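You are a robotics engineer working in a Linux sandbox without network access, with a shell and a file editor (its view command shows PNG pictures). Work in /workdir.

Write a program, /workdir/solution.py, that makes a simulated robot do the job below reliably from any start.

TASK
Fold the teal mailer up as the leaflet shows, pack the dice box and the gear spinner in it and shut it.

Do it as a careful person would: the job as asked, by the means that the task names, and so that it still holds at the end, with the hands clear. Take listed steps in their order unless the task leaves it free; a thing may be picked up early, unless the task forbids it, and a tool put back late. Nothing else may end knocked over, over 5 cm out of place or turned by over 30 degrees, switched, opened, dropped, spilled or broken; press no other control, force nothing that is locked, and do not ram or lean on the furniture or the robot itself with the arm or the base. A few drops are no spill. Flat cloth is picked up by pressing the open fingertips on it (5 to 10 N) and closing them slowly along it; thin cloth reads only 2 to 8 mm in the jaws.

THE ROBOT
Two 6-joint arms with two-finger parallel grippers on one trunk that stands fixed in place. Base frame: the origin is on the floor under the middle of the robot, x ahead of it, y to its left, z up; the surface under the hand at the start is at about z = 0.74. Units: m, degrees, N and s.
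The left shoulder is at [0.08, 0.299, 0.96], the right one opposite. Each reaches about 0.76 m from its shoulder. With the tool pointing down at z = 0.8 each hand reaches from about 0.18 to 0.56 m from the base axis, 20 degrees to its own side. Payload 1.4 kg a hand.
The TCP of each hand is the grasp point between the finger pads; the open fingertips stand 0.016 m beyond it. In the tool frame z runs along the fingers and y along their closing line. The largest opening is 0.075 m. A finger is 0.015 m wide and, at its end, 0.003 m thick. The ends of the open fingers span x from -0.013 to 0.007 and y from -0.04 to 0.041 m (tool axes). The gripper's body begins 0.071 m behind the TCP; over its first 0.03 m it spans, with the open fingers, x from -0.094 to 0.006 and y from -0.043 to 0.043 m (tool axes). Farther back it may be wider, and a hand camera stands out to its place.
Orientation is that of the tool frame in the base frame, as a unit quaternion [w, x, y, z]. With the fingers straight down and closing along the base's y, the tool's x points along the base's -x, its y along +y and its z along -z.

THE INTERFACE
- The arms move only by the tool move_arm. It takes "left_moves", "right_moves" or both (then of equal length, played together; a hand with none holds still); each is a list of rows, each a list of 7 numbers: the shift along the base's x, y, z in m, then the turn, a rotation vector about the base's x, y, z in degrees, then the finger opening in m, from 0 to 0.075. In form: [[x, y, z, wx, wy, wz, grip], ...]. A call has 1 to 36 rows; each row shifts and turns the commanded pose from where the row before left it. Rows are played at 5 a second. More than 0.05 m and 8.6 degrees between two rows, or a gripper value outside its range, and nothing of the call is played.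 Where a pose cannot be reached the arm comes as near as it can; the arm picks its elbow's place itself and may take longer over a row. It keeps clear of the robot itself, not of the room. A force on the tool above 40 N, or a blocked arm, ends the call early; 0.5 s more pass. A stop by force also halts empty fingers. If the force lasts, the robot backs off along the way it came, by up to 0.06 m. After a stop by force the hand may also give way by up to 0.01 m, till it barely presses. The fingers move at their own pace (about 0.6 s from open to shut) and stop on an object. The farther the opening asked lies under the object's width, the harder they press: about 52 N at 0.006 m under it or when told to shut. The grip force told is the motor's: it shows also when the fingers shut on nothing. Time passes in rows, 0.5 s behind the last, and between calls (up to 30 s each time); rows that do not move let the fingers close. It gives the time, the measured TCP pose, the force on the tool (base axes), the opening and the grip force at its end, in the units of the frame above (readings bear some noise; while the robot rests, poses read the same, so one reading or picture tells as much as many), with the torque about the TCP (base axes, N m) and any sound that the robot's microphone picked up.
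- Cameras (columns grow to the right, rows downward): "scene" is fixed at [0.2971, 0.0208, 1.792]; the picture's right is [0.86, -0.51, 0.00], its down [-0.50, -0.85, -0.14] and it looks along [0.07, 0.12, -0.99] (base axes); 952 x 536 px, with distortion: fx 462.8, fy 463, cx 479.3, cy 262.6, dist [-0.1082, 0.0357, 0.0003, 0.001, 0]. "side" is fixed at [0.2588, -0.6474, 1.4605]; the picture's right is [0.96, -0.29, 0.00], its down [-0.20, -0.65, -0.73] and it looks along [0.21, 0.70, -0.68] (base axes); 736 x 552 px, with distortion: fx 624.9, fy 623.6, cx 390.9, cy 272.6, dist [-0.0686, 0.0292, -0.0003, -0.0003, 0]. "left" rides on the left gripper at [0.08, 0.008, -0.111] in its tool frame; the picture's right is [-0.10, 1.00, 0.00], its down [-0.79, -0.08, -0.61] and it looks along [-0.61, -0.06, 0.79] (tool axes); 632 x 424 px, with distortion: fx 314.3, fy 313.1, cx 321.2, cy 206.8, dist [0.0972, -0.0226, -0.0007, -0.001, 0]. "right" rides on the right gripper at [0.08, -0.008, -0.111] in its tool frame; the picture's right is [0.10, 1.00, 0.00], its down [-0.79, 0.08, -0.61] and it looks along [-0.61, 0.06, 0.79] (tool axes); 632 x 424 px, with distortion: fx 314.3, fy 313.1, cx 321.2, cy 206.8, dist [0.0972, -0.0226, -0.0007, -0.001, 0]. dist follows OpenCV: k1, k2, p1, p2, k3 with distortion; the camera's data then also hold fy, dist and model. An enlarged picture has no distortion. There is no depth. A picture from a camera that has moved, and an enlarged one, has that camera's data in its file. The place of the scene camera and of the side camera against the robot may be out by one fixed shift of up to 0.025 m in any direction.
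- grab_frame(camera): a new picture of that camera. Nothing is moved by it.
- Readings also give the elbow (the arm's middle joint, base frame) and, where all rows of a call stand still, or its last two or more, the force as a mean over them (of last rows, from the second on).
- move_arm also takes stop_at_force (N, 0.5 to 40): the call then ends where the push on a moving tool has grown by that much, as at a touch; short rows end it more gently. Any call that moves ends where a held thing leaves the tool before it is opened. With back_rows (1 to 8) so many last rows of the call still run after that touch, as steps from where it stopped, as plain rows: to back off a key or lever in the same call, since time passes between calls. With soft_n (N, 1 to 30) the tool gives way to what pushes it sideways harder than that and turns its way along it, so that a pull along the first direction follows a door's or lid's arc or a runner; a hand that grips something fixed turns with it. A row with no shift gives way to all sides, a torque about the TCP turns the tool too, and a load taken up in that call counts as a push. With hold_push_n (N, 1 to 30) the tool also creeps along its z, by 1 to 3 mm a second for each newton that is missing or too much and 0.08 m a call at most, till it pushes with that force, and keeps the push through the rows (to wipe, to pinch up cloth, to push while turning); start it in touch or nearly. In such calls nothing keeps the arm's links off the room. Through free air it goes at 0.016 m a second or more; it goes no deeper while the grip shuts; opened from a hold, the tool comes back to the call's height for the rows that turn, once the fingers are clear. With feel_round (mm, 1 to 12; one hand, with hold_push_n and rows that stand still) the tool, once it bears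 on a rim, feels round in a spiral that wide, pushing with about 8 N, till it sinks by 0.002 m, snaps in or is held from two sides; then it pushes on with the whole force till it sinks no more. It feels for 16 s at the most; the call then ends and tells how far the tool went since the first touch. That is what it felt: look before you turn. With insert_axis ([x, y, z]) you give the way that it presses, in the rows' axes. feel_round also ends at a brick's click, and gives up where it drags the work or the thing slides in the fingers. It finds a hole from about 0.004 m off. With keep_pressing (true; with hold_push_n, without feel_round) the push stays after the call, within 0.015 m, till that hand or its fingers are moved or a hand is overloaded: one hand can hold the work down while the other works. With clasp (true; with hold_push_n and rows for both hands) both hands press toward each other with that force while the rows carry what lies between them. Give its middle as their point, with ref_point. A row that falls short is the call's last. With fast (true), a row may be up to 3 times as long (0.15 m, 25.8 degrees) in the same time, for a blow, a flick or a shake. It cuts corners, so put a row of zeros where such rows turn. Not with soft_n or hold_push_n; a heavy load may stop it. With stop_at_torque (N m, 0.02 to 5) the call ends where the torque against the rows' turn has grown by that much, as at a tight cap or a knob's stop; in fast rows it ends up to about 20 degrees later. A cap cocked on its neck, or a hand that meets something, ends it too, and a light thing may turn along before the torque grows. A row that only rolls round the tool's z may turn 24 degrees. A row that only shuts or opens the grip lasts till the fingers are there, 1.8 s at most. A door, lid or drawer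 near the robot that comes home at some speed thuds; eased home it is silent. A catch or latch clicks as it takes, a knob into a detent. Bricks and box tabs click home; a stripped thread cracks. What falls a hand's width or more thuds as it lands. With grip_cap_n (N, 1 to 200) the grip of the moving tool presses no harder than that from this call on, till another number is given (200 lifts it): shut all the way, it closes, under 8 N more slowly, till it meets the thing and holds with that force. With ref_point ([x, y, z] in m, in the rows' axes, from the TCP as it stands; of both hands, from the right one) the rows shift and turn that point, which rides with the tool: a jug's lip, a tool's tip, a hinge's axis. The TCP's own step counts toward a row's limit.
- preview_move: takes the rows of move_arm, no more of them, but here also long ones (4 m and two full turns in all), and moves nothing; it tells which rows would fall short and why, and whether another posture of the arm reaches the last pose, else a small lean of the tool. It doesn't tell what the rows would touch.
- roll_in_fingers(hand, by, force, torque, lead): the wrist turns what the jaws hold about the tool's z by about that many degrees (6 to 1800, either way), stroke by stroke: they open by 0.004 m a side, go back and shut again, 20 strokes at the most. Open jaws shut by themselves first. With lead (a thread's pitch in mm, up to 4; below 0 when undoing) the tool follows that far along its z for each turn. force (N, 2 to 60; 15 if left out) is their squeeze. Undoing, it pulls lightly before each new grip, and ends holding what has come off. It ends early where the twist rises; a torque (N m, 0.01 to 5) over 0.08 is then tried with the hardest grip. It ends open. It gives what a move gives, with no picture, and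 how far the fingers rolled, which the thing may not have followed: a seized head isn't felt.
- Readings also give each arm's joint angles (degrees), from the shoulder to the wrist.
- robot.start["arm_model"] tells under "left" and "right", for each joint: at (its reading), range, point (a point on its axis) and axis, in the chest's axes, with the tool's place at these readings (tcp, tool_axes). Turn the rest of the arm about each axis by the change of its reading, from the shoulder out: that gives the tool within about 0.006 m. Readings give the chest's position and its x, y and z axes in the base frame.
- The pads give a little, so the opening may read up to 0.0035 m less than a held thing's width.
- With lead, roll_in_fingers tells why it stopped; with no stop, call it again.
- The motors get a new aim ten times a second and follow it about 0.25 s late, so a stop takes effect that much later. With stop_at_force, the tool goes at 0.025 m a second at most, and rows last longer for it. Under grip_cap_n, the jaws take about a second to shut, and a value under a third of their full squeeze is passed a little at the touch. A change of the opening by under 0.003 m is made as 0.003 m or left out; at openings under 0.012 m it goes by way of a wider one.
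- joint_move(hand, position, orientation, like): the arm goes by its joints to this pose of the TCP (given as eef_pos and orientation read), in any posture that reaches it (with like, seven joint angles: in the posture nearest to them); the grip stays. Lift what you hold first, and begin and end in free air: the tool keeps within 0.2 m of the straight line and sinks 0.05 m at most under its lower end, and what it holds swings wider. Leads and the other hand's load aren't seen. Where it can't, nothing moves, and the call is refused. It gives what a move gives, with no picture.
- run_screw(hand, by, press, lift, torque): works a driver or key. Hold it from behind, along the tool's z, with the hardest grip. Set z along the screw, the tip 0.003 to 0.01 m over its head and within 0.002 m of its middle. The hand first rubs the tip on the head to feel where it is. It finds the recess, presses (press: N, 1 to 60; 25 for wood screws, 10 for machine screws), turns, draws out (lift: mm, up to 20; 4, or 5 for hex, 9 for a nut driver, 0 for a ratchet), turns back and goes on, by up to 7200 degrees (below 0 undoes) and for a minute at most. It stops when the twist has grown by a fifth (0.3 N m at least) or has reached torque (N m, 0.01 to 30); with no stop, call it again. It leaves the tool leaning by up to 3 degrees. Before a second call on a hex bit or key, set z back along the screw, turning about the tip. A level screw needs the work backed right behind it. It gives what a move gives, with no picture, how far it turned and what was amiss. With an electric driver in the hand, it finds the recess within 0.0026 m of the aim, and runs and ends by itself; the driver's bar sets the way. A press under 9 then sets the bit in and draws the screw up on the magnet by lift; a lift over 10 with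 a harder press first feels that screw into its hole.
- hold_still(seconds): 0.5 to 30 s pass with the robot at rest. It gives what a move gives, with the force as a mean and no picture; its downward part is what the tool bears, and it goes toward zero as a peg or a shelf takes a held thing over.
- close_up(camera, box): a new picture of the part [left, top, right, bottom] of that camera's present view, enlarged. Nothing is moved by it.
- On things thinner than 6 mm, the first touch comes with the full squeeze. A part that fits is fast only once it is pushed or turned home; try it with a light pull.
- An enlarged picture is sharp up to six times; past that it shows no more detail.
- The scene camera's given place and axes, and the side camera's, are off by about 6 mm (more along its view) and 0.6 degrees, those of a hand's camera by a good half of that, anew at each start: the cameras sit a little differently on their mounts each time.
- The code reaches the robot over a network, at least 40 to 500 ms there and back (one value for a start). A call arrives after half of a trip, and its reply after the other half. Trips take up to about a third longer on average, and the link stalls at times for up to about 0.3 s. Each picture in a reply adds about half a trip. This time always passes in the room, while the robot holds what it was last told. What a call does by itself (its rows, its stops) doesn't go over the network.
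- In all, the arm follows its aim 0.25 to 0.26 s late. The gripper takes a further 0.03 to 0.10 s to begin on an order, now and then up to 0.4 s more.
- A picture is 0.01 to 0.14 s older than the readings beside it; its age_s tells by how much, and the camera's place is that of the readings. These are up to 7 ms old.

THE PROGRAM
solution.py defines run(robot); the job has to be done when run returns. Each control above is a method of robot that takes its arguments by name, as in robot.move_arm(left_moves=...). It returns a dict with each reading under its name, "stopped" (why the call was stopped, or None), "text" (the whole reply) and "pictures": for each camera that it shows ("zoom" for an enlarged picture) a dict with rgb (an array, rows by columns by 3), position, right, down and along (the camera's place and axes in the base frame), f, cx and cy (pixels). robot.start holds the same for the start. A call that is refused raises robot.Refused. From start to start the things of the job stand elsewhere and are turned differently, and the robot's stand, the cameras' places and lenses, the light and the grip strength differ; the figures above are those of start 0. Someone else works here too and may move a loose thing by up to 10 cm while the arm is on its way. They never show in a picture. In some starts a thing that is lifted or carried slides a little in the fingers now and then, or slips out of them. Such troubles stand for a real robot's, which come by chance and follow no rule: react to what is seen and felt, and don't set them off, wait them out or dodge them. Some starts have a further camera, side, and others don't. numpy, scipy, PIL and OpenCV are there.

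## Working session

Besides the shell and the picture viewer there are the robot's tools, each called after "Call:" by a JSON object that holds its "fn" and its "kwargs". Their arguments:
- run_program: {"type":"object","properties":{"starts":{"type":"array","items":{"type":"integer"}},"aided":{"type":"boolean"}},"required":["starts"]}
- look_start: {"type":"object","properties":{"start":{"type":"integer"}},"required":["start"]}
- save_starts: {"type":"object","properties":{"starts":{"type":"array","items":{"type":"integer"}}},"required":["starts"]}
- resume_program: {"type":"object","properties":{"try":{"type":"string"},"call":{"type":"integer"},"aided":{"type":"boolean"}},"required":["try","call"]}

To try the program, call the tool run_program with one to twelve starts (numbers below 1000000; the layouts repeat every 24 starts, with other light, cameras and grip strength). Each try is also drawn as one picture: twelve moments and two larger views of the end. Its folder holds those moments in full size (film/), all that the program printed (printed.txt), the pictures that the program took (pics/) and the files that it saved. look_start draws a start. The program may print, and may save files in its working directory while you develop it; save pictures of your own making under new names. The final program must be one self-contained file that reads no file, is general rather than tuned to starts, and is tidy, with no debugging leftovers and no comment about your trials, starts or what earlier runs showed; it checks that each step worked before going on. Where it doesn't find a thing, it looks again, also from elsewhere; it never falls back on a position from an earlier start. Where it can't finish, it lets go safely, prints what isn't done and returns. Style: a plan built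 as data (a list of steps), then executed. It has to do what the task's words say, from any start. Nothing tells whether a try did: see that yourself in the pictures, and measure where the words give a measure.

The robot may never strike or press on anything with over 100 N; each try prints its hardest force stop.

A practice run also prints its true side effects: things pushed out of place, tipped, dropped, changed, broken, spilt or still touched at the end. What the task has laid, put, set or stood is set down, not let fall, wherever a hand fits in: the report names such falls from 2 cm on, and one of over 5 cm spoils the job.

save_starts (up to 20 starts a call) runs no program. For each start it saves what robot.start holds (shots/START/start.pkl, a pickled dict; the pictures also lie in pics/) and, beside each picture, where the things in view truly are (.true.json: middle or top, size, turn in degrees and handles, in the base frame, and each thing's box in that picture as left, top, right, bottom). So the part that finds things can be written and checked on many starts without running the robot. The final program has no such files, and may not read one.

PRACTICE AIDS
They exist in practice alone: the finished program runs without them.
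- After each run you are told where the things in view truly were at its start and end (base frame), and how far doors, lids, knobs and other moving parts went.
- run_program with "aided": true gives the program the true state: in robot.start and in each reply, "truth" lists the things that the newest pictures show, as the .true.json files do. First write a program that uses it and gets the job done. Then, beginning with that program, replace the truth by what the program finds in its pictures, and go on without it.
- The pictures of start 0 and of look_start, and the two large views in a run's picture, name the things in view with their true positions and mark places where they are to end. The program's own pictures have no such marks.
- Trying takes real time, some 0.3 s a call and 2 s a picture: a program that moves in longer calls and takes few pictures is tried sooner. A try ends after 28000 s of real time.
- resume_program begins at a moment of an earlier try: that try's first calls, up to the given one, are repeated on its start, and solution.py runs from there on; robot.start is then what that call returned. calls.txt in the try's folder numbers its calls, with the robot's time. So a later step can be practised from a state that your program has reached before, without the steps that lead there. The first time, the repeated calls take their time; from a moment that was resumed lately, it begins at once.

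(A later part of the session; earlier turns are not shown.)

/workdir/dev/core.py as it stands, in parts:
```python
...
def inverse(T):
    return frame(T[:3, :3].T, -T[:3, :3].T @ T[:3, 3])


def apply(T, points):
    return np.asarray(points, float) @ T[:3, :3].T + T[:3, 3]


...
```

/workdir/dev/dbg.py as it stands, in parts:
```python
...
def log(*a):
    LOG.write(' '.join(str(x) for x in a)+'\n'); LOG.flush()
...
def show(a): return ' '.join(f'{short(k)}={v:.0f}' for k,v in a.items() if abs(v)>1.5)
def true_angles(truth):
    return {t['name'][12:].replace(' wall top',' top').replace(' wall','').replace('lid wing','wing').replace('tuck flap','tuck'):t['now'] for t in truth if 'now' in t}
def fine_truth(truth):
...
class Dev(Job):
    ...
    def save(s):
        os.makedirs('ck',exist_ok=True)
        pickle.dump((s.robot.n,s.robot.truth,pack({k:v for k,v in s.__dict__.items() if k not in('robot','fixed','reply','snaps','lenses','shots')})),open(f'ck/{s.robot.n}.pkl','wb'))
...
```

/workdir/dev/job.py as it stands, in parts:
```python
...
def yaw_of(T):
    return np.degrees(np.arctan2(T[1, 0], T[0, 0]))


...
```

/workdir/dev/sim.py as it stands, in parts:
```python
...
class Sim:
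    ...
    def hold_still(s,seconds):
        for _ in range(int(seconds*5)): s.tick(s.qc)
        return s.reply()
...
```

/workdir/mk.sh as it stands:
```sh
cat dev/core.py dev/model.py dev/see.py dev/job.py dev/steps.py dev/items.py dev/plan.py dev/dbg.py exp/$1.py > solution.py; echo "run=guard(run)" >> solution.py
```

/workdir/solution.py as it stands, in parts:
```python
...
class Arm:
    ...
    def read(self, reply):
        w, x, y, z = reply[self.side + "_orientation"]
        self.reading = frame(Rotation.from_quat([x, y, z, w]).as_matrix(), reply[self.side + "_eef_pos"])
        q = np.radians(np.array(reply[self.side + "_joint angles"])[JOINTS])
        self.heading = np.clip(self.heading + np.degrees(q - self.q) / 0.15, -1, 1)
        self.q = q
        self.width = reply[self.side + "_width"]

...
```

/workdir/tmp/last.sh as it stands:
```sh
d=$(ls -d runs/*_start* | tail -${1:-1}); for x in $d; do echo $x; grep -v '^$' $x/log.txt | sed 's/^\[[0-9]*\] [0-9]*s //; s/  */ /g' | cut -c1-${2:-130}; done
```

```bash
cd /workdir; cmp solution.py final_v6.py && sed -n '/^def bring/,/^def item_place/p' dev/items.py; for s in "139 1223 1258" "121 919 949" "143 1380 1403"; do set -- $s; awk -v a=$2 -v b=$3 '$2>=a && $2<=b {printf "%s:%s:%s ", $1,$2,substr($4,1,5)}' runs/111_start$1/calls.txt; echo; done
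```

```text
def bring(job, side, ways, speed):
    arm, item = job.arms[HAND[side]], ITEM[side]
    if not job.move({arm.side: ways}, speed) or arm.width / MM < item.width - 8:
        raise Trouble(f"the {item.name} has slipped from the fingers")
    if job.lag(arm.side)[2] < -8 * MM or np.linalg.norm(job.lag(arm.side)) > 15 * MM:
        raise Trouble(f"the {item.name} has met something")


def set_down(job, side, spot, yaw, opening):
    hand, pitch = HAND[side], job.held[side]
    job.move({hand: [holding(spot, yaw, pitch, up=2), holding(spot, yaw, pitch, force=(0, 0, -2), rows=3)]}, 0.05)
    job.note("down")
    job.move({hand: [stay(opening, rows=4), holding(spot, yaw, pitch, up=30)]}, 0.08)
    del job.held[side]


def set_aside(job, side, ways):
    """Take what the hand holds along these ways and on to its place at the side."""
    spot, pitch = lying(0.42, -0.46 * side, 0), job.held[side]
    bring(job, side, [*ways, holding(spot, 180, pitch, up=16)], 0.15)
    set_down(job, side, spot, 180, 75)
    job.move({HAND[side]: [holding(spot, 180, pitch, 65)]})
    sight_item(job, ITEM[side], HAND[side], spot[:3, 3])


def park(job, side):
    """Set a thing down out of the way of the folding."""
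    yaw, pitch = pick(job, side, ITEM[side], (-20, -5, -32, -42, 12))
    x, y, _ = job.arms[HAND[side]].pose[:3, 3]
    set_aside(job, side, [holding(lying(max(x, 0.37), y, 0), yaw, pitch, up=16)])


def pack(job, side):
    """Set a thing down in its half of the mailer, toward the back wall, clear of the tuck's way."""
    _, pitch = pick(job, side, ITEM[side], (-30, -24))
    yaw = yaw_of(job.pose) - 90
    beside, above, spot = (job.pose @ frame(None, np.array([x * side, y, 2.7]) * MM) for x, y in ((200, -10), (22, 4), (22, 7)))
    far = bool(job.where(side)[0] > 200)
    bring(job, side, [holding(beside, yaw, pitch, up=16) if far else Way(frame(None, (0, 0, 0.065)) @ job.arms[HAND[side]].pose)], 0.15)
    bring(job, side, [holding(beside, yaw, pitch, up=76)] * far + [holding(above, yaw, pitch, up=76)], 0.15)
    job.note("above")
    for height in (42, 5):
        bring(job, side, [holding(spot, yaw, pitch, up=height)], 0.06)
    set_down(job, side, spot, yaw, ITEM[side].width + 4)
    job.move({HAND[side]: [holding(above, yaw, pitch, up=100)]})
    job.places.clear()
    job.note("packed")


def item_place(job, side):
573:1223.1:hold_ 574:1223.5:close 575:1224.1:close 576:1224.8:close 577:1227.5:grab_ 578:1228.3:close 579:1228.9:grab_ 580:1229.5:close 581:1230.1:previ 582:1233.2:move_ 583:1233.5:close 584:1234.1:previ 585:1235.4:move_ 586:1235.8:close 587:1238.0:move_ 588:1241.4:move_ 589:1242.5:move_ 590:1246.4:move_ 591:1248.4:move_ 592:1250.5:move_ 593:1251.8:move_ 594:1252.1:close 595:1255.2:move_ 596:1256.7:hold_ 597:1257.1:close 598:1257.8:close 
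550:919.0:close 551:920.9:grab_ 552:921.0:close 553:921.2:grab_ 554:921.3:grab_ 555:921.4:close 556:921.5:previ 557:924.1:move_ 558:924.2:close 559:925.8:move_ 560:929.0:move_ 561:930.0:move_ 562:932.4:move_ 563:934.7:move_ 564:935.9:move_ 565:940.1:move_ 566:941.7:move_ 567:943.5:move_ 568:944.4:move_ 569:944.5:close 570:947.1:move_ 571:948.2:hold_ 572:948.3:close 573:948.4:close 574:948.5:close 575:948.9:grab_ 576:949.0:grab_ 
682:1380.6:hold_ 683:1381.7:move_ 684:1383.2:move_ 685:1385.9:move_ 686:1387.5:move_ 687:1389.6:move_ 688:1391.3:move_ 689:1394.3:move_ 690:1395.7:hold_ 691:1397.0:hold_ 692:1398.1:joint 693:1399.5:hold_ 694:1400.6:joint 695:1402.0:hold_ 696:1402.3:close 697:1402.9:close 
```

```bash
cd /workdir && cat > exp/g6.py <<'E'
def run(robot):
    r0=robot.start; r=robot.hold_still(seconds=0.5); t=[]
    for c in ('scene','right','left'):
        g=robot.grab_frame(camera=c); t+=g['truth']; Image.fromarray(g['pictures'][c]['rgb']).save(f'v_{c}.png')
    log(show(true_angles(t))); T=fine_truth(t); log(T[:2,3],yaw_of(T),[(x['centre'],x['tilt']) for x in t if x['name']=='teal mailer'][:1])
    for x in t:
        if x['name'] in('dice box','gear spinner'): log(x['name'],(apply(inverse(T),np.array(x['centre']))*1000).round(1),x['yaw'],x['tilt'])
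    for q in (r0,r):
        for h in ('left','right'): log(h,(apply(inverse(T),np.array(q[h+'_eef_pos']))*1000).round(),q[h+'_force'],q[h+'_width'],q[h+'_joint angles'])
E
sh mk.sh g6
```

```text
(no output)
```

Call:
{"fn": "resume_program", "kwargs": {"try": "111_start121", "call": 564, "aided": true}}

```text
start 121: the program ran to its end; ended at 938 s after 4 calls; force stops 0; side effects: order dice is still touched; order dice does not stay where it was left; picture: runs/112_start121/film.png
truly, at the start (base frame, m): teal mailer middle [0.463, 0.024, 0.741], turned -43.0 degrees; dice box middle [0.417, -0.259, 0.749], turned 50.0 degrees; teal mailer inside top [0.466, 0.027, 0.743], turned -43.0 degrees; gear spinner middle [0.497, 0.301, 0.748], turned -79.0 degrees; teal mailer left inner wall middle [0.331, 0.147, 0.741], turned to -0.0 degrees (shut 90.0, open 0.0); teal mailer left wall top middle [0.355, 0.125, 0.741], turned to -0.0 degrees (shut 90.0, open 0.0); teal mailer left lid wing middle [0.505, 0.207, 0.741], turned to 0.0 degrees (shut 90.0, open 0.0); teal mailer left back ear middle [0.443, 0.153, 0.741], turned to 0.0 degrees (shut 90.0, open 0.0)
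truly, at the end (base frame, m): teal mailer middle [0.431, -0.004, 0.753], turned -86.0 degrees; dice box middle [0.454, -0.026, 0.806], turned 4.0 degrees; teal mailer inside top [0.435, -0.004, 0.754], turned -86.0 degrees; gear spinner middle [0.436, 0.042, 0.761], turned -89.0 degrees; teal mailer right wall top middle [0.451, -0.083, 0.812], turned to 94.9 degrees (shut 90.0, open 0.0); teal mailer front wall middle [0.388, -0.007, 0.794], turned to 89.4 degrees (shut 90.0, open 0.0); teal mailer right inner wall middle [0.444, -0.08, 0.783], turned to 84.4 degrees (shut 90.0, open 0.0); teal mailer right front ear middle [0.416, -0.086, 0.788], turned to 89.4 degrees (shut 90.0, open 0.0); teal mailer right outer wall middle [0.445, -0.087, 0.783], turned to 89.6 degrees (shut 90.0, open 0.0); teal mailer back wall middle [0.489, 0.0, 0.771], turned to 89.4 degrees (shut 90.0, open 0.0); teal mailer right back ear middle [0.472, -0.081, 0.775], turned to 89.4 degrees (shut 90.0, open 0.0); teal mailer lid middle [0.514, 0.002, 0.847], turned to -8.0 degrees (shut 90.0, open 0.0); teal mailer left wall top middle [0.439, 0.077, 0.812], turned to 94.6 degrees (shut 90.0, open 0.0); teal mailer left inner wall middle [0.432, 0.073, 0.783], turned to 84.7 degrees (shut 90.0, open 0.0); teal mailer right lid wing middle [0.521, -0.092, 0.847], turned to 0.0 degrees (shut 90.0, open 0.0); teal mailer left front ear middle [0.403, 0.074, 0.788], turned to 89.4 degrees (shut 90.0, open 0.0)
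truly, parts that move: teal mailer left inner wall turns from 90 (shut) to 0 (open) degrees: -0 at the start, -0.3 to 104.7 on the way, 84.7 at the end; teal mailer left wall top turns from 90 (shut) to 0 (open) degrees: -0 at the start, -0 to 98.4 on the way, 94.6 at the end; teal mailer left lid wing turns from 90 (shut) to 0 (open) degrees: 0 at the start, 0 to 34 on the way, 7.4 at the end; teal mailer left back ear turns from 90 (shut) to 0 (open) degrees: 0 at the start, -0.2 to 166.9 on the way, 89.4 at the end; teal mailer left outer wall turns from 90 (shut) to 0 (open) degrees: -0 at the start, -0.1 to 90.4 on the way, 89.6 at the end; teal mailer left front ear turns from 90 (shut) to 0 (open) degrees: -0 at the start, -13.7 to 167.9 on the way, 89.4 at the end; teal mailer front wall turns from 90 (shut) to 0 (open) degrees: 0 at the start, 0 to 141.4 on the way, 89.4 at the end; teal mailer back wall turns from 90 (shut) to 0 (open) degrees: -0 at the start, -0.1 to 133.8 on the way, 89.4 at the end
```

```bash
cd /workdir && sh tmp/last.sh 1 260; d=$(ls -d runs/*_start121 | tail -1); python3 -c "
from PIL import Image
a=[Image.open('$d/v_%s.png'%c).convert('RGB') for c in ('right','left')]
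im=Image.new('RGB',(948,318))
for i,p in enumerate(a): im.paste(p.resize((474,318)),(474*i,0))
im.save('tmp/a.png')"; cp final_v6.py solution.py
```

```text
runs/112_start121
rt=95 front=89 ri=84 rfe=89 ro=90 back=89 rbe=89 lid=-8 lt=95 li=85 lfe=89
[ 0.4311 -0.004 ] -85.48480696302853 [([0.431, -0.004, 0.753], 13)]
dice box [23.7 21.1 66. ] 4.0 6
gear spinner [-45.5 8.5 21. ] -89.0 13
dice box [23.7 21.1 66. ] 4.0 6
gear spinner [-45.5 8.5 21. ] -89.0 13
dice box [23.7 21.1 66. ] 4.0 6
gear spinner [-45.5 8.5 21. ] -89.0 13
left [-263. -62. 310.] [-1.0, 0.0, -0.1] 0.0746 [-6.3, -3.7, 0.0, 95.5, 77.2, 48.7, -74.5]
right [21. 6. 81.] [-0.9, -1.0, 4.0] 0.0448 [39.7, 34.4, 0.0, 99.9, 17.4, 108.4, 33.6]
left [-263. -62. 310.] [-1.2, -0.9, -1.5] 0.0746 [-6.3, -3.7, 0.0, 95.5, 77.2, 48.7, -74.5]
right [20. 6. 81.] [-0.6, 0.1, 3.4] 0.0446 [39.7, 34.4, 0.0, 99.9, 17.3, 108.4, 33.6]
```

View /workdir/tmp/a.png

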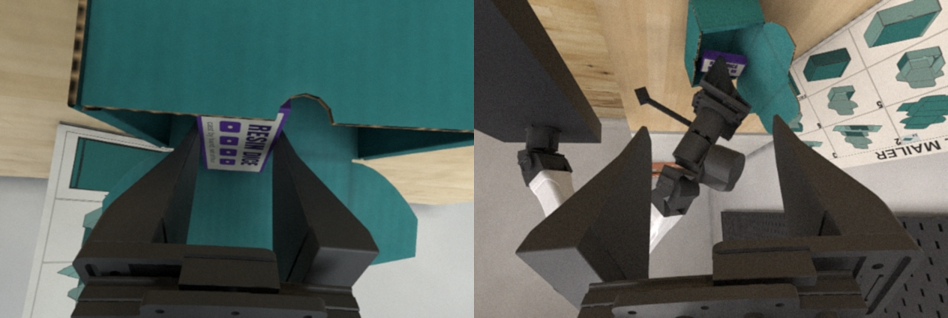

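```bash
cd /workdir && python3 mkfinal.py && cmp solution.py final_v6.py && echo same
```

```text
same
```

Call:
{"fn": "run_program", "kwargs": {"starts": [123,126,127,129,130]}}

```text
start 123: the program ran to its end; ended at 1318 s after 712 calls; force stops 0; side effects: none; picture: runs/113_start123/film.png
truly, at the start (base frame, m): teal mailer middle [0.394, -0.114, 0.741], turned -21.0 degrees; dice box middle [0.349, -0.495, 0.749], turned 150.0 degrees; teal mailer inside top [0.396, -0.11, 0.743], turned -21.0 degrees; gear spinner middle [0.383, 0.191, 0.748], turned -100.0 degrees; teal mailer left back ear middle [0.327, -0.002, 0.741], turned to 0.0 degrees (shut 90.0, open 0.0); teal mailer left wall top middle [0.256, -0.061, 0.741], turned to -0.0 degrees (shut 90.0, open 0.0); teal mailer left inner wall middle [0.225, -0.049, 0.741], turned to -0.0 degrees (shut 90.0, open 0.0); teal mailer left outer wall middle [0.288, -0.073, 0.741], turned to -0.0 degrees (shut 90.0, open 0.0); teal mailer left lid wing middle [0.364, 0.072, 0.741], turned to 0.0 degrees (shut 90.0, open 0.0); teal mailer left front ear middle [0.27, -0.152, 0.741], turned to -0.0 degrees (shut 90.0, open 0.0); teal mailer back wall middle [0.424, -0.037, 0.741], turned to -0.0 degrees (shut 90.0, open 0.0); teal mailer lid middle [0.452, 0.038, 0.741], turned to -0.0 degrees (shut 90.0, open 0.0); teal mailer front wall middle [0.365, -0.19, 0.741], turned to 0.0 degrees (shut 90.0, open 0.0); teal mailer tuck flap middle [0.479, 0.11, 0.741], turned to -0.0 degrees (shut 90.0, open 0.0); teal mailer right back ear middle [0.519, -0.075, 0.741], turned to 0.0 degrees (shut 90.0, open 0.0); teal mailer right lid wing middle [0.54, 0.005, 0.741], turned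 to 0.0 degrees (shut 90.0, open 0.0)
truly, at the end (base frame, m): teal mailer middle [0.421, 0.003, 0.741], turned -88.0 degrees; dice box middle [0.424, -0.02, 0.752], turned -179.0 degrees; teal mailer inside top [0.425, 0.003, 0.743], turned -88.0 degrees; gear spinner middle [0.432, 0.032, 0.751], turned -62.0 degrees; teal mailer right wall top middle [0.424, -0.077, 0.802], turned to 94.7 degrees (shut 90.0, open 0.0); teal mailer left wall top middle [0.419, 0.083, 0.802], turned to 93.5 degrees (shut 90.0, open 0.0); teal mailer right front ear middle [0.395, -0.078, 0.771], turned to 89.5 degrees (shut 90.0, open 0.0); teal mailer right outer wall middle [0.424, -0.081, 0.772], turned to 89.6 degrees (shut 90.0, open 0.0); teal mailer left front ear middle [0.389, 0.082, 0.771], turned to 89.5 degrees (shut 90.0, open 0.0); teal mailer left outer wall middle [0.419, 0.086, 0.772], turned to 89.6 degrees (shut 90.0, open 0.0); teal mailer right inner wall middle [0.424, -0.073, 0.772], turned to 84.6 degrees (shut 90.0, open 0.0); teal mailer right lid wing middle [0.425, -0.065, 0.778], turned to 99.7 degrees (shut 90.0, open 0.0); teal mailer left inner wall middle [0.419, 0.079, 0.772], turned to 85.8 degrees (shut 90.0, open 0.0); teal mailer left lid wing middle [0.42, 0.071, 0.778], turned to 100.3 degrees (shut 90.0, open 0.0); teal mailer right back ear middle [0.453, -0.076, 0.77], turned to 89.5 degrees (shut 90.0, open 0.0); teal mailer left back ear middle [0.447, 0.084, 0.77], turned to 89.5 degrees (shut 90.0, open 0.0)
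truly, parts that move: teal mailer left back ear turns from 90 (shut) to 0 (open) degrees: 0 at the start, -1.7 to 160.5 on the way, 89.5 at the end; teal mailer left wall top turns from 90 (shut) to 0 (open) degrees: -0 at the start, -0 to 99.5 on the way, 93.5 at the end; teal mailer left inner wall turns from 90 (shut) to 0 (open) degrees: -0 at the start, -0.1 to 109.2 on the way, 85.8 at the end; teal mailer left outer wall turns from 90 (shut) to 0 (open) degrees: -0 at the start, -0.1 to 90.4 on the way, 89.6 at the end; teal mailer left lid wing turns from 90 (shut) to 0 (open) degrees: 0 at the start, 0 to 172 on the way, 100.3 at the end; teal mailer left front ear turns from 90 (shut) to 0 (open) degrees: -0 at the start, -11.7 to 168 on the way, 89.5 at the end; teal mailer back wall turns from 90 (shut) to 0 (open) degrees: -0 at the start, -0 to 135.8 on the way, 91.2 at the end; teal mailer lid turns from 90 (shut) to 0 (open) degrees: -0 at the start, -41.3 to 91.5 on the way, 91.5 at the end
0 s: find the flat mailer
125 s: set the gear spinner aside
165 s: turn the flat mailer toward the hands
181 s: turn the flat mailer toward the hands
197 s: turn the flat mailer toward the hands
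212 s: turn the flat mailer toward the hands
227 s: tip a wing up
250 s: fold the back wall up
309 s: slide the mailer clear of the table's edge
324 s: tip the front wall up
345 s: fold the front wall up
397 s: draw the mailer to where both hands reach it
420 s: fold the left ears in
472 s: fold the right ears in
538 s: tip the right wall up
564 s: tip the right wall up
586 s: fold the right wall up
628 s: push the front wall upright
667 s: roll the right wall in
714 s: press the right wall's tab into its slot
747 s: press the right wall's tab into its slot
780 s: tip the left wall up
808 s: tip the left wall up
830 s: fold the left wall up
875 s: roll the left wall in
930 s: press the left wall's tab into its slot
960 s: pack the gear spinner
1000 s: slide the gear spinner aside to make room
1026 s: pack the dice box
1080 s: slide the gear spinner clear of the lid's flaps
1104 s: fold the right wing
1151 s: fold the left wing
1199 s: fold the tuck flap
1238 s: shut the lid
1282 s: press the lid home
The mailer is folded, packed and shut.

start 126: the program ran to its end; ended at 1207 s after 666 calls; force stops 0; side effects: none; picture: runs/113_start126/film.png
truly, at the start (base frame, m): teal mailer middle [0.41, 0.023, 0.741], turned -26.0 degrees; dice box middle [0.319, -0.271, 0.749], turned -147.0 degrees; teal mailer inside top [0.412, 0.027, 0.743], turned -26.0 degrees; gear spinner middle [0.432, 0.367, 0.748], turned -152.0 degrees; teal mailer front wall middle [0.375, -0.05, 0.741], turned to 0.0 degrees (shut 90.0, open 0.0); teal mailer left front ear middle [0.283, -0.005, 0.741], turned to -0.0 degrees (shut 90.0, open 0.0); teal mailer right front ear middle [0.467, -0.094, 0.741], turned to -0.0 degrees (shut 90.0, open 0.0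); teal mailer left back ear middle [0.353, 0.14, 0.741], turned to 0.0 degrees (shut 90.0, open 0.0); teal mailer left inner wall middle [0.247, 0.102, 0.741], turned to -0.0 degrees (shut 90.0, open 0.0); teal mailer left outer wall middle [0.307, 0.073, 0.741], turned to -0.0 degrees (shut 90.0, open 0.0); teal mailer left wall top middle [0.277, 0.088, 0.741], turned to -0.0 degrees (shut 90.0, open 0.0); teal mailer left lid wing middle [0.396, 0.211, 0.741], turned to 0.0 degrees (shut 90.0, open 0.0); teal mailer right outer wall middle [0.513, -0.026, 0.741], turned to -0.0 degrees (shut 90.0, open 0.0); teal mailer right wall top middle [0.543, -0.041, 0.741], turned to -0.0 degrees (shut 90.0, open 0.0); teal mailer back wall middle [0.446, 0.097, 0.741], turned to -0.0 degrees (shut 90.0, open 0.0); teal mailer lid middle [0.481, 0.17, 0.741], turned to -0.0 degrees (shut 90.0, open 0.0)
truly, at the end (base frame, m): teal mailer middle [0.417, 0.003, 0.741], turned -85.0 degrees; dice box middle [0.424, -0.025, 0.752], turned -175.0 degrees; teal mailer inside top [0.421, 0.003, 0.743], turned -85.0 degrees; gear spinner middle [0.423, 0.025, 0.751], turned 175.0 degrees; teal mailer right wall top middle [0.423, -0.077, 0.802], turned to 94.8 degrees (shut 90.0, open 0.0); teal mailer left wall top middle [0.41, 0.083, 0.802], turned to 93.3 degrees (shut 90.0, open 0.0); teal mailer right front ear middle [0.394, -0.079, 0.771], turned to 89.5 degrees (shut 90.0, open 0.0); teal mailer right outer wall middle [0.423, -0.08, 0.772], turned to 89.6 degrees (shut 90.0, open 0.0); teal mailer left front ear middle [0.381, 0.08, 0.771], turned to 89.5 degrees (shut 90.0, open 0.0); teal mailer right lid wing middle [0.423, -0.065, 0.778], turned to 100.5 degrees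 (shut 90.0, open 0.0); teal mailer right inner wall middle [0.423, -0.073, 0.772], turned to 84.5 degrees (shut 90.0, open 0.0); teal mailer left outer wall middle [0.41, 0.086, 0.772], turned to 89.6 degrees (shut 90.0, open 0.0); teal mailer left inner wall middle [0.41, 0.079, 0.772], turned to 86.1 degrees (shut 90.0, open 0.0); teal mailer left lid wing middle [0.412, 0.071, 0.778], turned to 100.2 degrees (shut 90.0, open 0.0); teal mailer right back ear middle [0.451, -0.075, 0.77], turned to 89.5 degrees (shut 90.0, open 0.0); teal mailer left back ear middle [0.438, 0.085, 0.77], turned to 89.5 degrees (shut 90.0, open 0.0)
truly, parts that move: teal mailer front wall turns from 90 (shut) to 0 (open) degrees: 0 at the start, 0 to 142.2 on the way, 89.3 at the end; teal mailer left front ear turns from 90 (shut) to 0 (open) degrees: -0 at the start, -16 to 165.6 on the way, 89.5 at the end; teal mailer right front ear turns from 90 (shut) to 0 (open) degrees: -0 at the start, -16 to 161.4 on the way, 89.5 at the end; teal mailer left back ear turns from 90 (shut) to 0 (open) degrees: 0 at the start, -1.5 to 164.4 on the way, 89.5 at the end; teal mailer left inner wall turns from 90 (shut) to 0 (open) degrees: -0 at the start, -0.2 to 110.3 on the way, 86.1 at the end; teal mailer left outer wall turns from 90 (shut) to 0 (open) degrees: -0 at the start, -0.1 to 90.4 on the way, 89.6 at the end; teal mailer left wall top turns from 90 (shut) to 0 (open) degrees: -0 at the start, -0 to 98.2 on the way, 93.3 at the end; teal mailer left lid wing turns from 90 (shut) to 0 (open) degrees: 0 at the start, 0 to 172 on the way, 100.2 at the end
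0 s: find the flat mailer
117 s: set the gear spinner aside
136 s: set the dice box aside
157 s: turn the flat mailer toward the hands
171 s: turn the flat mailer toward the hands
187 s: turn the flat mailer toward the hands
203 s: tip a wing up
224 s: fold the back wall up
282 s: slide the mailer clear of the table's edge
298 s: tip the front wall up
319 s: fold the front wall up
371 s: draw the mailer to where both hands reach it
389 s: fold the left ears in
441 s: fold the right ears in
504 s: tip the right wall up
529 s: fold the right wall up
576 s: push the front wall upright
620 s: roll the right wall in
664 s: press the right wall's tab into its slot
703 s: tip the left wall up
742 s: fold the left wall up
786 s: roll the left wall in
842 s: press the left wall's tab into its slot
870 s: pack the gear spinner
907 s: slide the gear spinner aside to make room
932 s: pack the dice box
960 s: slide the gear spinner clear of the lid's flaps
985 s: fold the right wing
1031 s: draw the mailer to where both hands reach it
1049 s: fold the left wing
1092 s: fold the tuck flap
1130 s: shut the lid
1172 s: press the lid home
The mailer is folded, packed and shut.

start 127: the program ran to its end; ended at 1504 s after 761 calls; force stops 0; side effects: none; picture: runs/113_start127/film.png
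truly, at the start (base frame, m): teal mailer middle [0.334, 0.163, 0.741], turned -91.0 degrees; dice box middle [0.385, -0.165, 0.749], turned 68.0 degrees; teal mailer inside top [0.338, 0.163, 0.743], turned -91.0 degrees; gear spinner middle [0.331, 0.441, 0.748], turned 15.0 degrees; teal mailer left front ear middle [0.255, 0.267, 0.741], turned to -0.0 degrees (shut 90.0, open 0.0); teal mailer left outer wall middle [0.336, 0.277, 0.741], turned to -0.0 degrees (shut 90.0, open 0.0); teal mailer right wall top middle [0.331, 0.015, 0.741], turned to -0.0 degrees (shut 90.0, open 0.0); teal mailer right inner wall middle [0.331, -0.018, 0.741], turned to -0.0 degrees (shut 90.0, open 0.0); teal mailer right front ear middle [0.251, 0.062, 0.741], turned to -0.0 degrees (shut 90.0, open 0.0); teal mailer left wall top middle [0.337, 0.311, 0.741], turned to -0.0 degrees (shut 90.0, open 0.0); teal mailer right outer wall middle [0.332, 0.049, 0.741], turned to -0.0 degrees (shut 90.0, open 0.0); teal mailer left inner wall middle [0.337, 0.344, 0.741], turned to -0.0 degrees (shut 90.0, open 0.0); teal mailer front wall middle [0.252, 0.165, 0.741], turned to 0.0 degrees (shut 90.0, open 0.0); teal mailer left back ear middle [0.416, 0.264, 0.741], turned to 0.0 degrees (shut 90.0, open 0.0); teal mailer right back ear middle [0.413, 0.059, 0.741], turned to 0.0 degrees (shut 90.0, open 0.0); teal mailer back wall middle [0.416, 0.162, 0.741], turned to -0.0 degrees (shut 90.0, open 0.0)
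truly, at the end (base frame, m): teal mailer middle [0.412, 0.004, 0.741], turned -88.0 degrees; dice box middle [0.417, -0.022, 0.752], turned 2.0 degrees; teal mailer inside top [0.416, 0.004, 0.743], turned -88.0 degrees; gear spinner middle [0.418, 0.028, 0.751], turned -64.0 degrees; teal mailer left wall top middle [0.409, 0.084, 0.802], turned to 93.4 degrees (shut 90.0, open 0.0); teal mailer right wall top middle [0.414, -0.076, 0.802], turned to 94.7 degrees (shut 90.0, open 0.0); teal mailer left front ear middle [0.38, 0.083, 0.771], turned to 89.5 degrees (shut 90.0, open 0.0); teal mailer left outer wall middle [0.409, 0.087, 0.772], turned to 89.6 degrees (shut 90.0, open 0.0); teal mailer right front ear middle [0.385, -0.077, 0.771], turned to 89.5 degrees (shut 90.0, open 0.0); teal mailer right outer wall middle [0.414, -0.079, 0.772], turned to 89.6 degrees (shut 90.0, open 0.0); teal mailer left inner wall middle [0.409, 0.08, 0.772], turned to 85.9 degrees (shut 90.0, open 0.0); teal mailer left lid wing middle [0.411, 0.072, 0.778], turned to 100.9 degrees (shut 90.0, open 0.0); teal mailer right inner wall middle [0.414, -0.072, 0.772], turned to 84.6 degrees (shut 90.0, open 0.0); teal mailer right lid wing middle [0.415, -0.064, 0.778], turned to 100.7 degrees (shut 90.0, open 0.0); teal mailer left back ear middle [0.437, 0.085, 0.77], turned to 89.5 degrees (shut 90.0, open 0.0); teal mailer right back ear middle [0.443, -0.075, 0.77], turned to 89.5 degrees (shut 90.0, open 0.0)
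truly, parts that move: teal mailer left front ear turns from 90 (shut) to 0 (open) degrees: -0 at the start, -14.8 to 171 on the way, 89.5 at the end; teal mailer left outer wall turns from 90 (shut) to 0 (open) degrees: -0 at the start, -0.1 to 90.5 on the way, 89.6 at the end; teal mailer right wall top turns from 90 (shut) to 0 (open) degrees: -0 at the start, -0.2 to 97.1 on the way, 94.7 at the end; teal mailer right inner wall turns from 90 (shut) to 0 (open) degrees: -0 at the start, -0.1 to 103.9 on the way, 84.6 at the end; teal mailer right front ear turns from 90 (shut) to 0 (open) degrees: -0 at the start, -14.8 to 165.9 on the way, 89.5 at the end; teal mailer left wall top turns from 90 (shut) to 0 (open) degrees: -0 at the start, -0.8 to 98.2 on the way, 93.4 at the end; teal mailer right outer wall turns from 90 (shut) to 0 (open) degrees: -0 at the start, -0.1 to 103.5 on the way, 89.6 at the end; teal mailer left inner wall turns from 90 (shut) to 0 (open) degrees: -0 at the start, -0.1 to 104.1 on the way, 85.9 at the end
0 s: find the flat mailer
148 s: set the gear spinner aside
179 s: set the dice box aside
205 s: turn the flat mailer toward the hands
225 s: turn the flat mailer toward the hands
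245 s: turn the flat mailer toward the hands
264 s: turn the flat mailer toward the hands
282 s: turn the flat mailer toward the hands
300 s: tip a wing up
324 s: fold the back wall up
388 s: slide the mailer clear of the table's edge
408 s: tip the front wall up
431 s: fold the front wall up
488 s: draw the mailer to where both hands reach it
509 s: fold the left ears in
570 s: fold the right ears in
636 s: tip the right wall up
664 s: fold the right wall up
713 s: push the front wall upright
760 s: roll the right wall in
813 s: press the right wall's tab into its slot
842 s: tip the left wall up
873 s: tip the left wall up
897 s: fold the left wall up
946 s: roll the left wall in
1011 s: press the left wall's tab into its slot
1042 s: pack the gear spinner
1079 s: slide the gear spinner aside to make room
1107 s: slide the gear spinner aside to make room
1136 s: pack the dice box
1185 s: slide the gear spinner clear of the lid's flaps
1214 s: slide the gear spinner clear of the lid's flaps
1241 s: fold the right wing
1294 s: draw the mailer to where both hands reach it
1313 s: fold the left wing
1362 s: fold the tuck flap
1403 s: shut the lid
1460 s: press the lid home
The mailer is folded, packed and shut.

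start 129: the program ran to its end; ended at 1301 s after 630 calls; force stops 0; side effects: none; picture: runs/113_start129/film.png
truly, at the start (base frame, m): teal mailer middle [0.321, 0.06, 0.741], turned -52.0 degrees; dice box middle [0.41, -0.234, 0.749], turned 31.0 degrees; teal mailer inside top [0.325, 0.062, 0.743], turned -52.0 degrees; gear spinner middle [0.432, 0.424, 0.748], turned 50.0 degrees; teal mailer left back ear middle [0.322, 0.19, 0.741], turned to 0.0 degrees (shut 90.0, open 0.0); teal mailer left lid wing middle [0.392, 0.234, 0.741], turned to 0.0 degrees (shut 90.0, open 0.0); teal mailer left outer wall middle [0.251, 0.15, 0.741], turned to -0.0 degrees (shut 90.0, open 0.0); teal mailer left wall top middle [0.231, 0.176, 0.741], turned to -0.0 degrees (shut 90.0, open 0.0); teal mailer back wall middle [0.386, 0.11, 0.741], turned to -0.0 degrees (shut 90.0, open 0.0); teal mailer lid middle [0.45, 0.159, 0.741], turned to -0.0 degrees (shut 90.0, open 0.0); teal mailer left inner wall middle [0.21, 0.202, 0.741], turned to -0.0 degrees (shut 90.0, open 0.0); teal mailer front wall middle [0.257, 0.009, 0.741], turned to 0.0 degrees (shut 90.0, open 0.0); teal mailer right front ear middle [0.321, -0.071, 0.741], turned to -0.0 degrees (shut 90.0, open 0.0); teal mailer tuck flap middle [0.51, 0.207, 0.741], turned to -0.0 degrees (shut 90.0, open 0.0); teal mailer left front ear middle [0.195, 0.091, 0.741], turned to -0.0 degrees (shut 90.0, open 0.0); teal mailer right outer wall middle [0.391, -0.03, 0.741], turned to -0.0 degrees (shut 90.0, open 0.0)
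truly, at the end (base frame, m): teal mailer middle [0.422, -0.024, 0.741], turned -93.0 degrees; dice box middle [0.423, -0.047, 0.752], turned -3.0 degrees; teal mailer inside top [0.426, -0.024, 0.743], turned -93.0 degrees; gear spinner middle [0.432, 0.004, 0.751], turned 29.0 degrees; teal mailer right wall top middle [0.418, -0.104, 0.802], turned to 94.7 degrees (shut 90.0, open 0.0); teal mailer left wall top middle [0.426, 0.056, 0.802], turned to 93.1 degrees (shut 90.0, open 0.0); teal mailer right front ear middle [0.388, -0.102, 0.771], turned to 89.5 degrees (shut 90.0, open 0.0); teal mailer right outer wall middle [0.417, -0.107, 0.772], turned to 89.6 degrees (shut 90.0, open 0.0); teal mailer right lid wing middle [0.42, -0.092, 0.778], turned to 100.8 degrees (shut 90.0, open 0.0); teal mailer right inner wall middle [0.418, -0.1, 0.772], turned to 84.6 degrees (shut 90.0, open 0.0); teal mailer left front ear middle [0.397, 0.058, 0.771], turned to 89.4 degrees (shut 90.0, open 0.0); teal mailer right back ear middle [0.446, -0.105, 0.77], turned to 89.5 degrees (shut 90.0, open 0.0); teal mailer left outer wall middle [0.426, 0.06, 0.772], turned to 89.6 degrees (shut 90.0, open 0.0); teal mailer left inner wall middle [0.426, 0.052, 0.772], turned to 86.2 degrees (shut 90.0, open 0.0); teal mailer left lid wing middle [0.427, 0.044, 0.778], turned to 100.1 degrees (shut 90.0, open 0.0); teal mailer left back ear middle [0.455, 0.055, 0.77], turned to 89.5 degrees (shut 90.0, open 0.0)
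truly, parts that move: teal mailer left back ear turns from 90 (shut) to 0 (open) degrees: 0 at the start, -1.4 to 166.5 on the way, 89.5 at the end; teal mailer left lid wing turns from 90 (shut) to 0 (open) degrees: 0 at the start, 0 to 172 on the way, 100.1 at the end; teal mailer left outer wall turns from 90 (shut) to 0 (open) degrees: -0 at the start, -0.1 to 90.4 on the way, 89.6 at the end; teal mailer left wall top turns from 90 (shut) to 0 (open) degrees: -0 at the start, -0 to 98.6 on the way, 93.1 at the end; teal mailer back wall turns from 90 (shut) to 0 (open) degrees: -0 at the start, -0 to 135.5 on the way, 91.2 at the end; teal mailer lid turns from 90 (shut) to 0 (open) degrees: -0 at the start, -41.3 to 91.5 on the way, 91.5 at the end; teal mailer left inner wall turns from 90 (shut) to 0 (open) degrees: -0 at the start, -0.2 to 108.7 on the way, 86.2 at the end; teal mailer front wall turns from 90 (shut) to 0 (open) degrees: 0 at the start, 0 to 140.9 on the way, 89.2 at the end
0 s: find the flat mailer
145 s: set the dice box aside
172 s: turn the flat mailer toward the hands
190 s: turn the flat mailer toward the hands
206 s: tip a wing up
230 s: fold the back wall up
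293 s: slide the mailer clear of the table's edge
313 s: tip the front wall up
337 s: fold the front wall up
390 s: draw the mailer to where both hands reach it
412 s: fold the left ears in
471 s: fold the right ears in
538 s: tip the right wall up
566 s: fold the right wall up
613 s: push the front wall upright
660 s: roll the right wall in
707 s: press the right wall's tab into its slot
737 s: tip the left wall up
768 s: fold the left wall up
815 s: roll the left wall in
876 s: press the left wall's tab into its slot
917 s: pack the gear spinner
966 s: slide the gear spinner aside to make room
997 s: pack the dice box
1030 s: slide the gear spinner clear of the lid's flaps
1061 s: fold the right wing
1114 s: fold the left wing
1164 s: fold the tuck flap
1204 s: shut the lid
1258 s: press the lid home
The mailer is folded, packed and shut.

start 130: the program ran to its end; ended at 1293 s after 723 calls; force stops 0; side effects: none; picture: runs/113_start130/film.png
truly, at the start (base frame, m): teal mailer middle [0.475, 0.115, 0.741], turned -91.0 degrees; dice box middle [0.457, -0.217, 0.749], turned -162.0 degrees; teal mailer inside top [0.479, 0.115, 0.743], turned -91.0 degrees; gear spinner middle [0.638, 0.356, 0.748], turned -172.0 degrees; teal mailer left front ear middle [0.396, 0.219, 0.741], turned to -0.0 degrees (shut 90.0, open 0.0); teal mailer front wall middle [0.393, 0.116, 0.741], turned to 0.0 degrees (shut 90.0, open 0.0); teal mailer left outer wall middle [0.477, 0.229, 0.741], turned to -0.0 degrees (shut 90.0, open 0.0); teal mailer left wall top middle [0.477, 0.263, 0.741], turned to -0.0 degrees (shut 90.0, open 0.0); teal mailer left inner wall middle [0.478, 0.296, 0.741], turned to -0.0 degrees (shut 90.0, open 0.0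); teal mailer right front ear middle [0.393, 0.014, 0.741], turned to -0.0 degrees (shut 90.0, open 0.0); teal mailer left back ear middle [0.557, 0.216, 0.741], turned to 0.0 degrees (shut 90.0, open 0.0); teal mailer back wall middle [0.557, 0.114, 0.741], turned to -0.0 degrees (shut 90.0, open 0.0); teal mailer right outer wall middle [0.473, 0.001, 0.741], turned to -0.0 degrees (shut 90.0, open 0.0); teal mailer right wall top middle [0.473, -0.033, 0.741], turned to -0.0 degrees (shut 90.0, open 0.0); teal mailer right back ear middle [0.554, 0.011, 0.741], turned to 0.0 degrees (shut 90.0, open 0.0); teal mailer left lid wing middle [0.639, 0.207, 0.741], turned to 0.0 degrees (shut 90.0, open 0.0)
truly, at the end (base frame, m): teal mailer middle [0.42, 0.004, 0.741], turned -90.0 degrees; dice box middle [0.425, -0.022, 0.752], turned 180.0 degrees; teal mailer inside top [0.424, 0.004, 0.743], turned -90.0 degrees; gear spinner middle [0.43, 0.029, 0.751], turned 157.0 degrees; teal mailer right wall top middle [0.42, -0.077, 0.802], turned to 94.8 degrees (shut 90.0, open 0.0); teal mailer left wall top middle [0.42, 0.084, 0.802], turned to 93.5 degrees (shut 90.0, open 0.0); teal mailer right front ear middle [0.391, -0.077, 0.771], turned to 89.5 degrees (shut 90.0, open 0.0); teal mailer right outer wall middle [0.42, -0.08, 0.772], turned to 89.6 degrees (shut 90.0, open 0.0); teal mailer left front ear middle [0.39, 0.084, 0.771], turned to 89.5 degrees (shut 90.0, open 0.0); teal mailer left outer wall middle [0.42, 0.087, 0.772], turned to 89.6 degrees (shut 90.0, open 0.0); teal mailer right lid wing middle [0.421, -0.065, 0.778], turned to 99.8 degrees (shut 90.0, open 0.0); teal mailer right inner wall middle [0.42, -0.073, 0.772], turned to 84.5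 degrees (shut 90.0, open 0.0); teal mailer left inner wall middle [0.42, 0.08, 0.772], turned to 85.8 degrees (shut 90.0, open 0.0); teal mailer left lid wing middle [0.421, 0.072, 0.778], turned to 99.7 degrees (shut 90.0, open 0.0); teal mailer right back ear middle [0.448, -0.076, 0.77], turned to 89.5 degrees (shut 90.0, open 0.0); teal mailer left back ear middle [0.448, 0.084, 0.77], turned to 89.5 degrees (shut 90.0, open 0.0)
truly, parts that move: teal mailer left front ear turns from 90 (shut) to 0 (open) degrees: -0 at the start, -25.9 to 168.6 on the way, 89.5 at the end; teal mailer front wall turns from 90 (shut) to 0 (open) degrees: 0 at the start, 0 to 145.7 on the way, 89.2 at the end; teal mailer left outer wall turns from 90 (shut) to 0 (open) degrees: -0 at the start, -0.1 to 90.5 on the way, 89.6 at the end; teal mailer left wall top turns from 90 (shut) to 0 (open) degrees: -0 at the start, -0.7 to 98.3 on the way, 93.5 at the end; teal mailer left inner wall turns from 90 (shut) to 0 (open) degrees: -0 at the start, -0 to 108.9 on the way, 85.8 at the end; teal mailer right front ear turns from 90 (shut) to 0 (open) degrees: -0 at the start, -25.9 to 163.7 on the way, 89.5 at the end; teal mailer left back ear turns from 90 (shut) to 0 (open) degrees: 0 at the start, -0.7 to 162.6 on the way, 89.5 at the end; teal mailer back wall turns from 90 (shut) to 0 (open) degrees: -0 at the start, -0 to 134.8 on the way, 91.2 at the end
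0 s: find the flat mailer
121 s: set the gear spinner aside
142 s: set the dice box aside
164 s: turn the flat mailer toward the hands
180 s: turn the flat mailer toward the hands
196 s: turn the flat mailer toward the hands
212 s: turn the flat mailer toward the hands
226 s: tip a wing up
248 s: fold the back wall up
308 s: slide the mailer clear of the table's edge
325 s: tip the front wall up
346 s: fold the front wall up
401 s: draw the mailer to where both hands reach it
420 s: fold the left ears in
473 s: fold the right ears in
535 s: tip the right wall up
560 s: tip the right wall up
583 s: fold the right wall up
626 s: push the front wall upright
670 s: roll the right wall in
  broken off: stopped in row 13 (right hand): the arm was blocked; the commanded pose is now the measured one
717 s: press the right wall's tab into its slot
749 s: draw the mailer to where both hands reach it
771 s: tip the left wall up
791 s: tip the left wall up
812 s: fold the left wall up
857 s: roll the left wall in
908 s: press the left wall's tab into its slot
938 s: pack the gear spinner
975 s: slide the gear spinner aside to make room
1000 s: pack the dice box
  broken off: the dice box has slipped from the fingers
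1029 s: pack the dice box
1054 s: slide the gear spinner clear of the lid's flaps
1079 s: fold the right wing
1124 s: fold the left wing
1175 s: fold the tuck flap
1213 s: shut the lid
1253 s: press the lid home
The mailer is folded, packed and shut.
```

```bash
cd /workdir && cmp solution.py final_v6.py && cmp solution.py runs/113_start130/solution.py && echo "same as run"; grep -n -i "truth\|open(\|pickle\|imwrite\|\.save\|debug\|job\.note\|job\.trace\|start [0-9]\|trial\|TODO" solution.py; grep -n "^import\|^from" solution.py | tr '\n' ';'; echo; grep -n "print(" solution.py | cut -c1-120; python3 - <<'E'
import ast,re,glob
from PIL import Image
src=open('solution.py').read(); t=ast.parse(src)
names=[n.name for n in ast.walk(t) if isinstance(n,(ast.FunctionDef,ast.ClassDef))]+[x.id for n in t.body if isinstance(n,ast.Assign) for g in n.targets for x in ast.walk(g) if isinstance(x,ast.Name)]
print('unused:',[n for n in set(names) if len(re.findall(r'\b'+n+r'\b',src))<2 and not n.startswith('__')])
ds=sorted(glob.glob('runs/111_start*')+glob.glob('runs/113_start*')); im=Image.new('RGB',(1200,400))
for i,d in enumerate(ds):
    fs=sorted(glob.glob(d+'/pics/*_zoom.png'),key=lambda f:int(f.split('/')[-1].split('_')[0])); p=Image.open(fs[-3]).convert('RGB'); p.thumbnail((240,200)); im.paste(p,(240*(i%5),200*(i//5)))
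im.save('tmp/a.png')
E
sed -n 1,12p solution.py
```

```text
same as run
8:import contextlib;9:import copy;10:from collections import namedtuple;12:import cv2;13:import numpy as np;14:from scipy.optimize import least_squares;15:from scipy.spatial.transform import Rotation, Slerp;
1853:        print(f"  broken off: {trouble}")
1868:        print(f"{job.time:.0f} s: {step.what}")
1885:        print(f"Stopped: {trouble}")
1888:    print("Not done: " + "; ".join(step.what for step in undone) if undone else "The mailer is folded, packed and s
unused: []
"""Folds the teal mailer, packs the dice box and the gear spinner in it and shuts it.

The mailer is a model of hinged panels that is fitted to the pictures after every step. While it
still lies flat it also serves to learn the errors of the arms' readings. The arms are soft, so a
force is exerted by leading their joints beyond where the hand is to be. PLAN, at the end, lists
the steps, each with the check that tells whether it is done.
"""
import contextlib
import copy
from collections import namedtuple

import cv2
```

View /workdir/tmp/a.png

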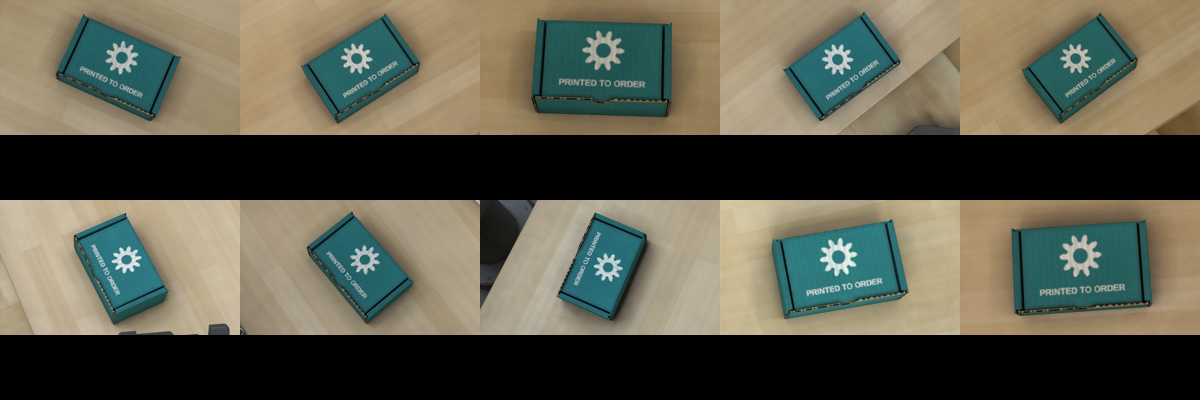

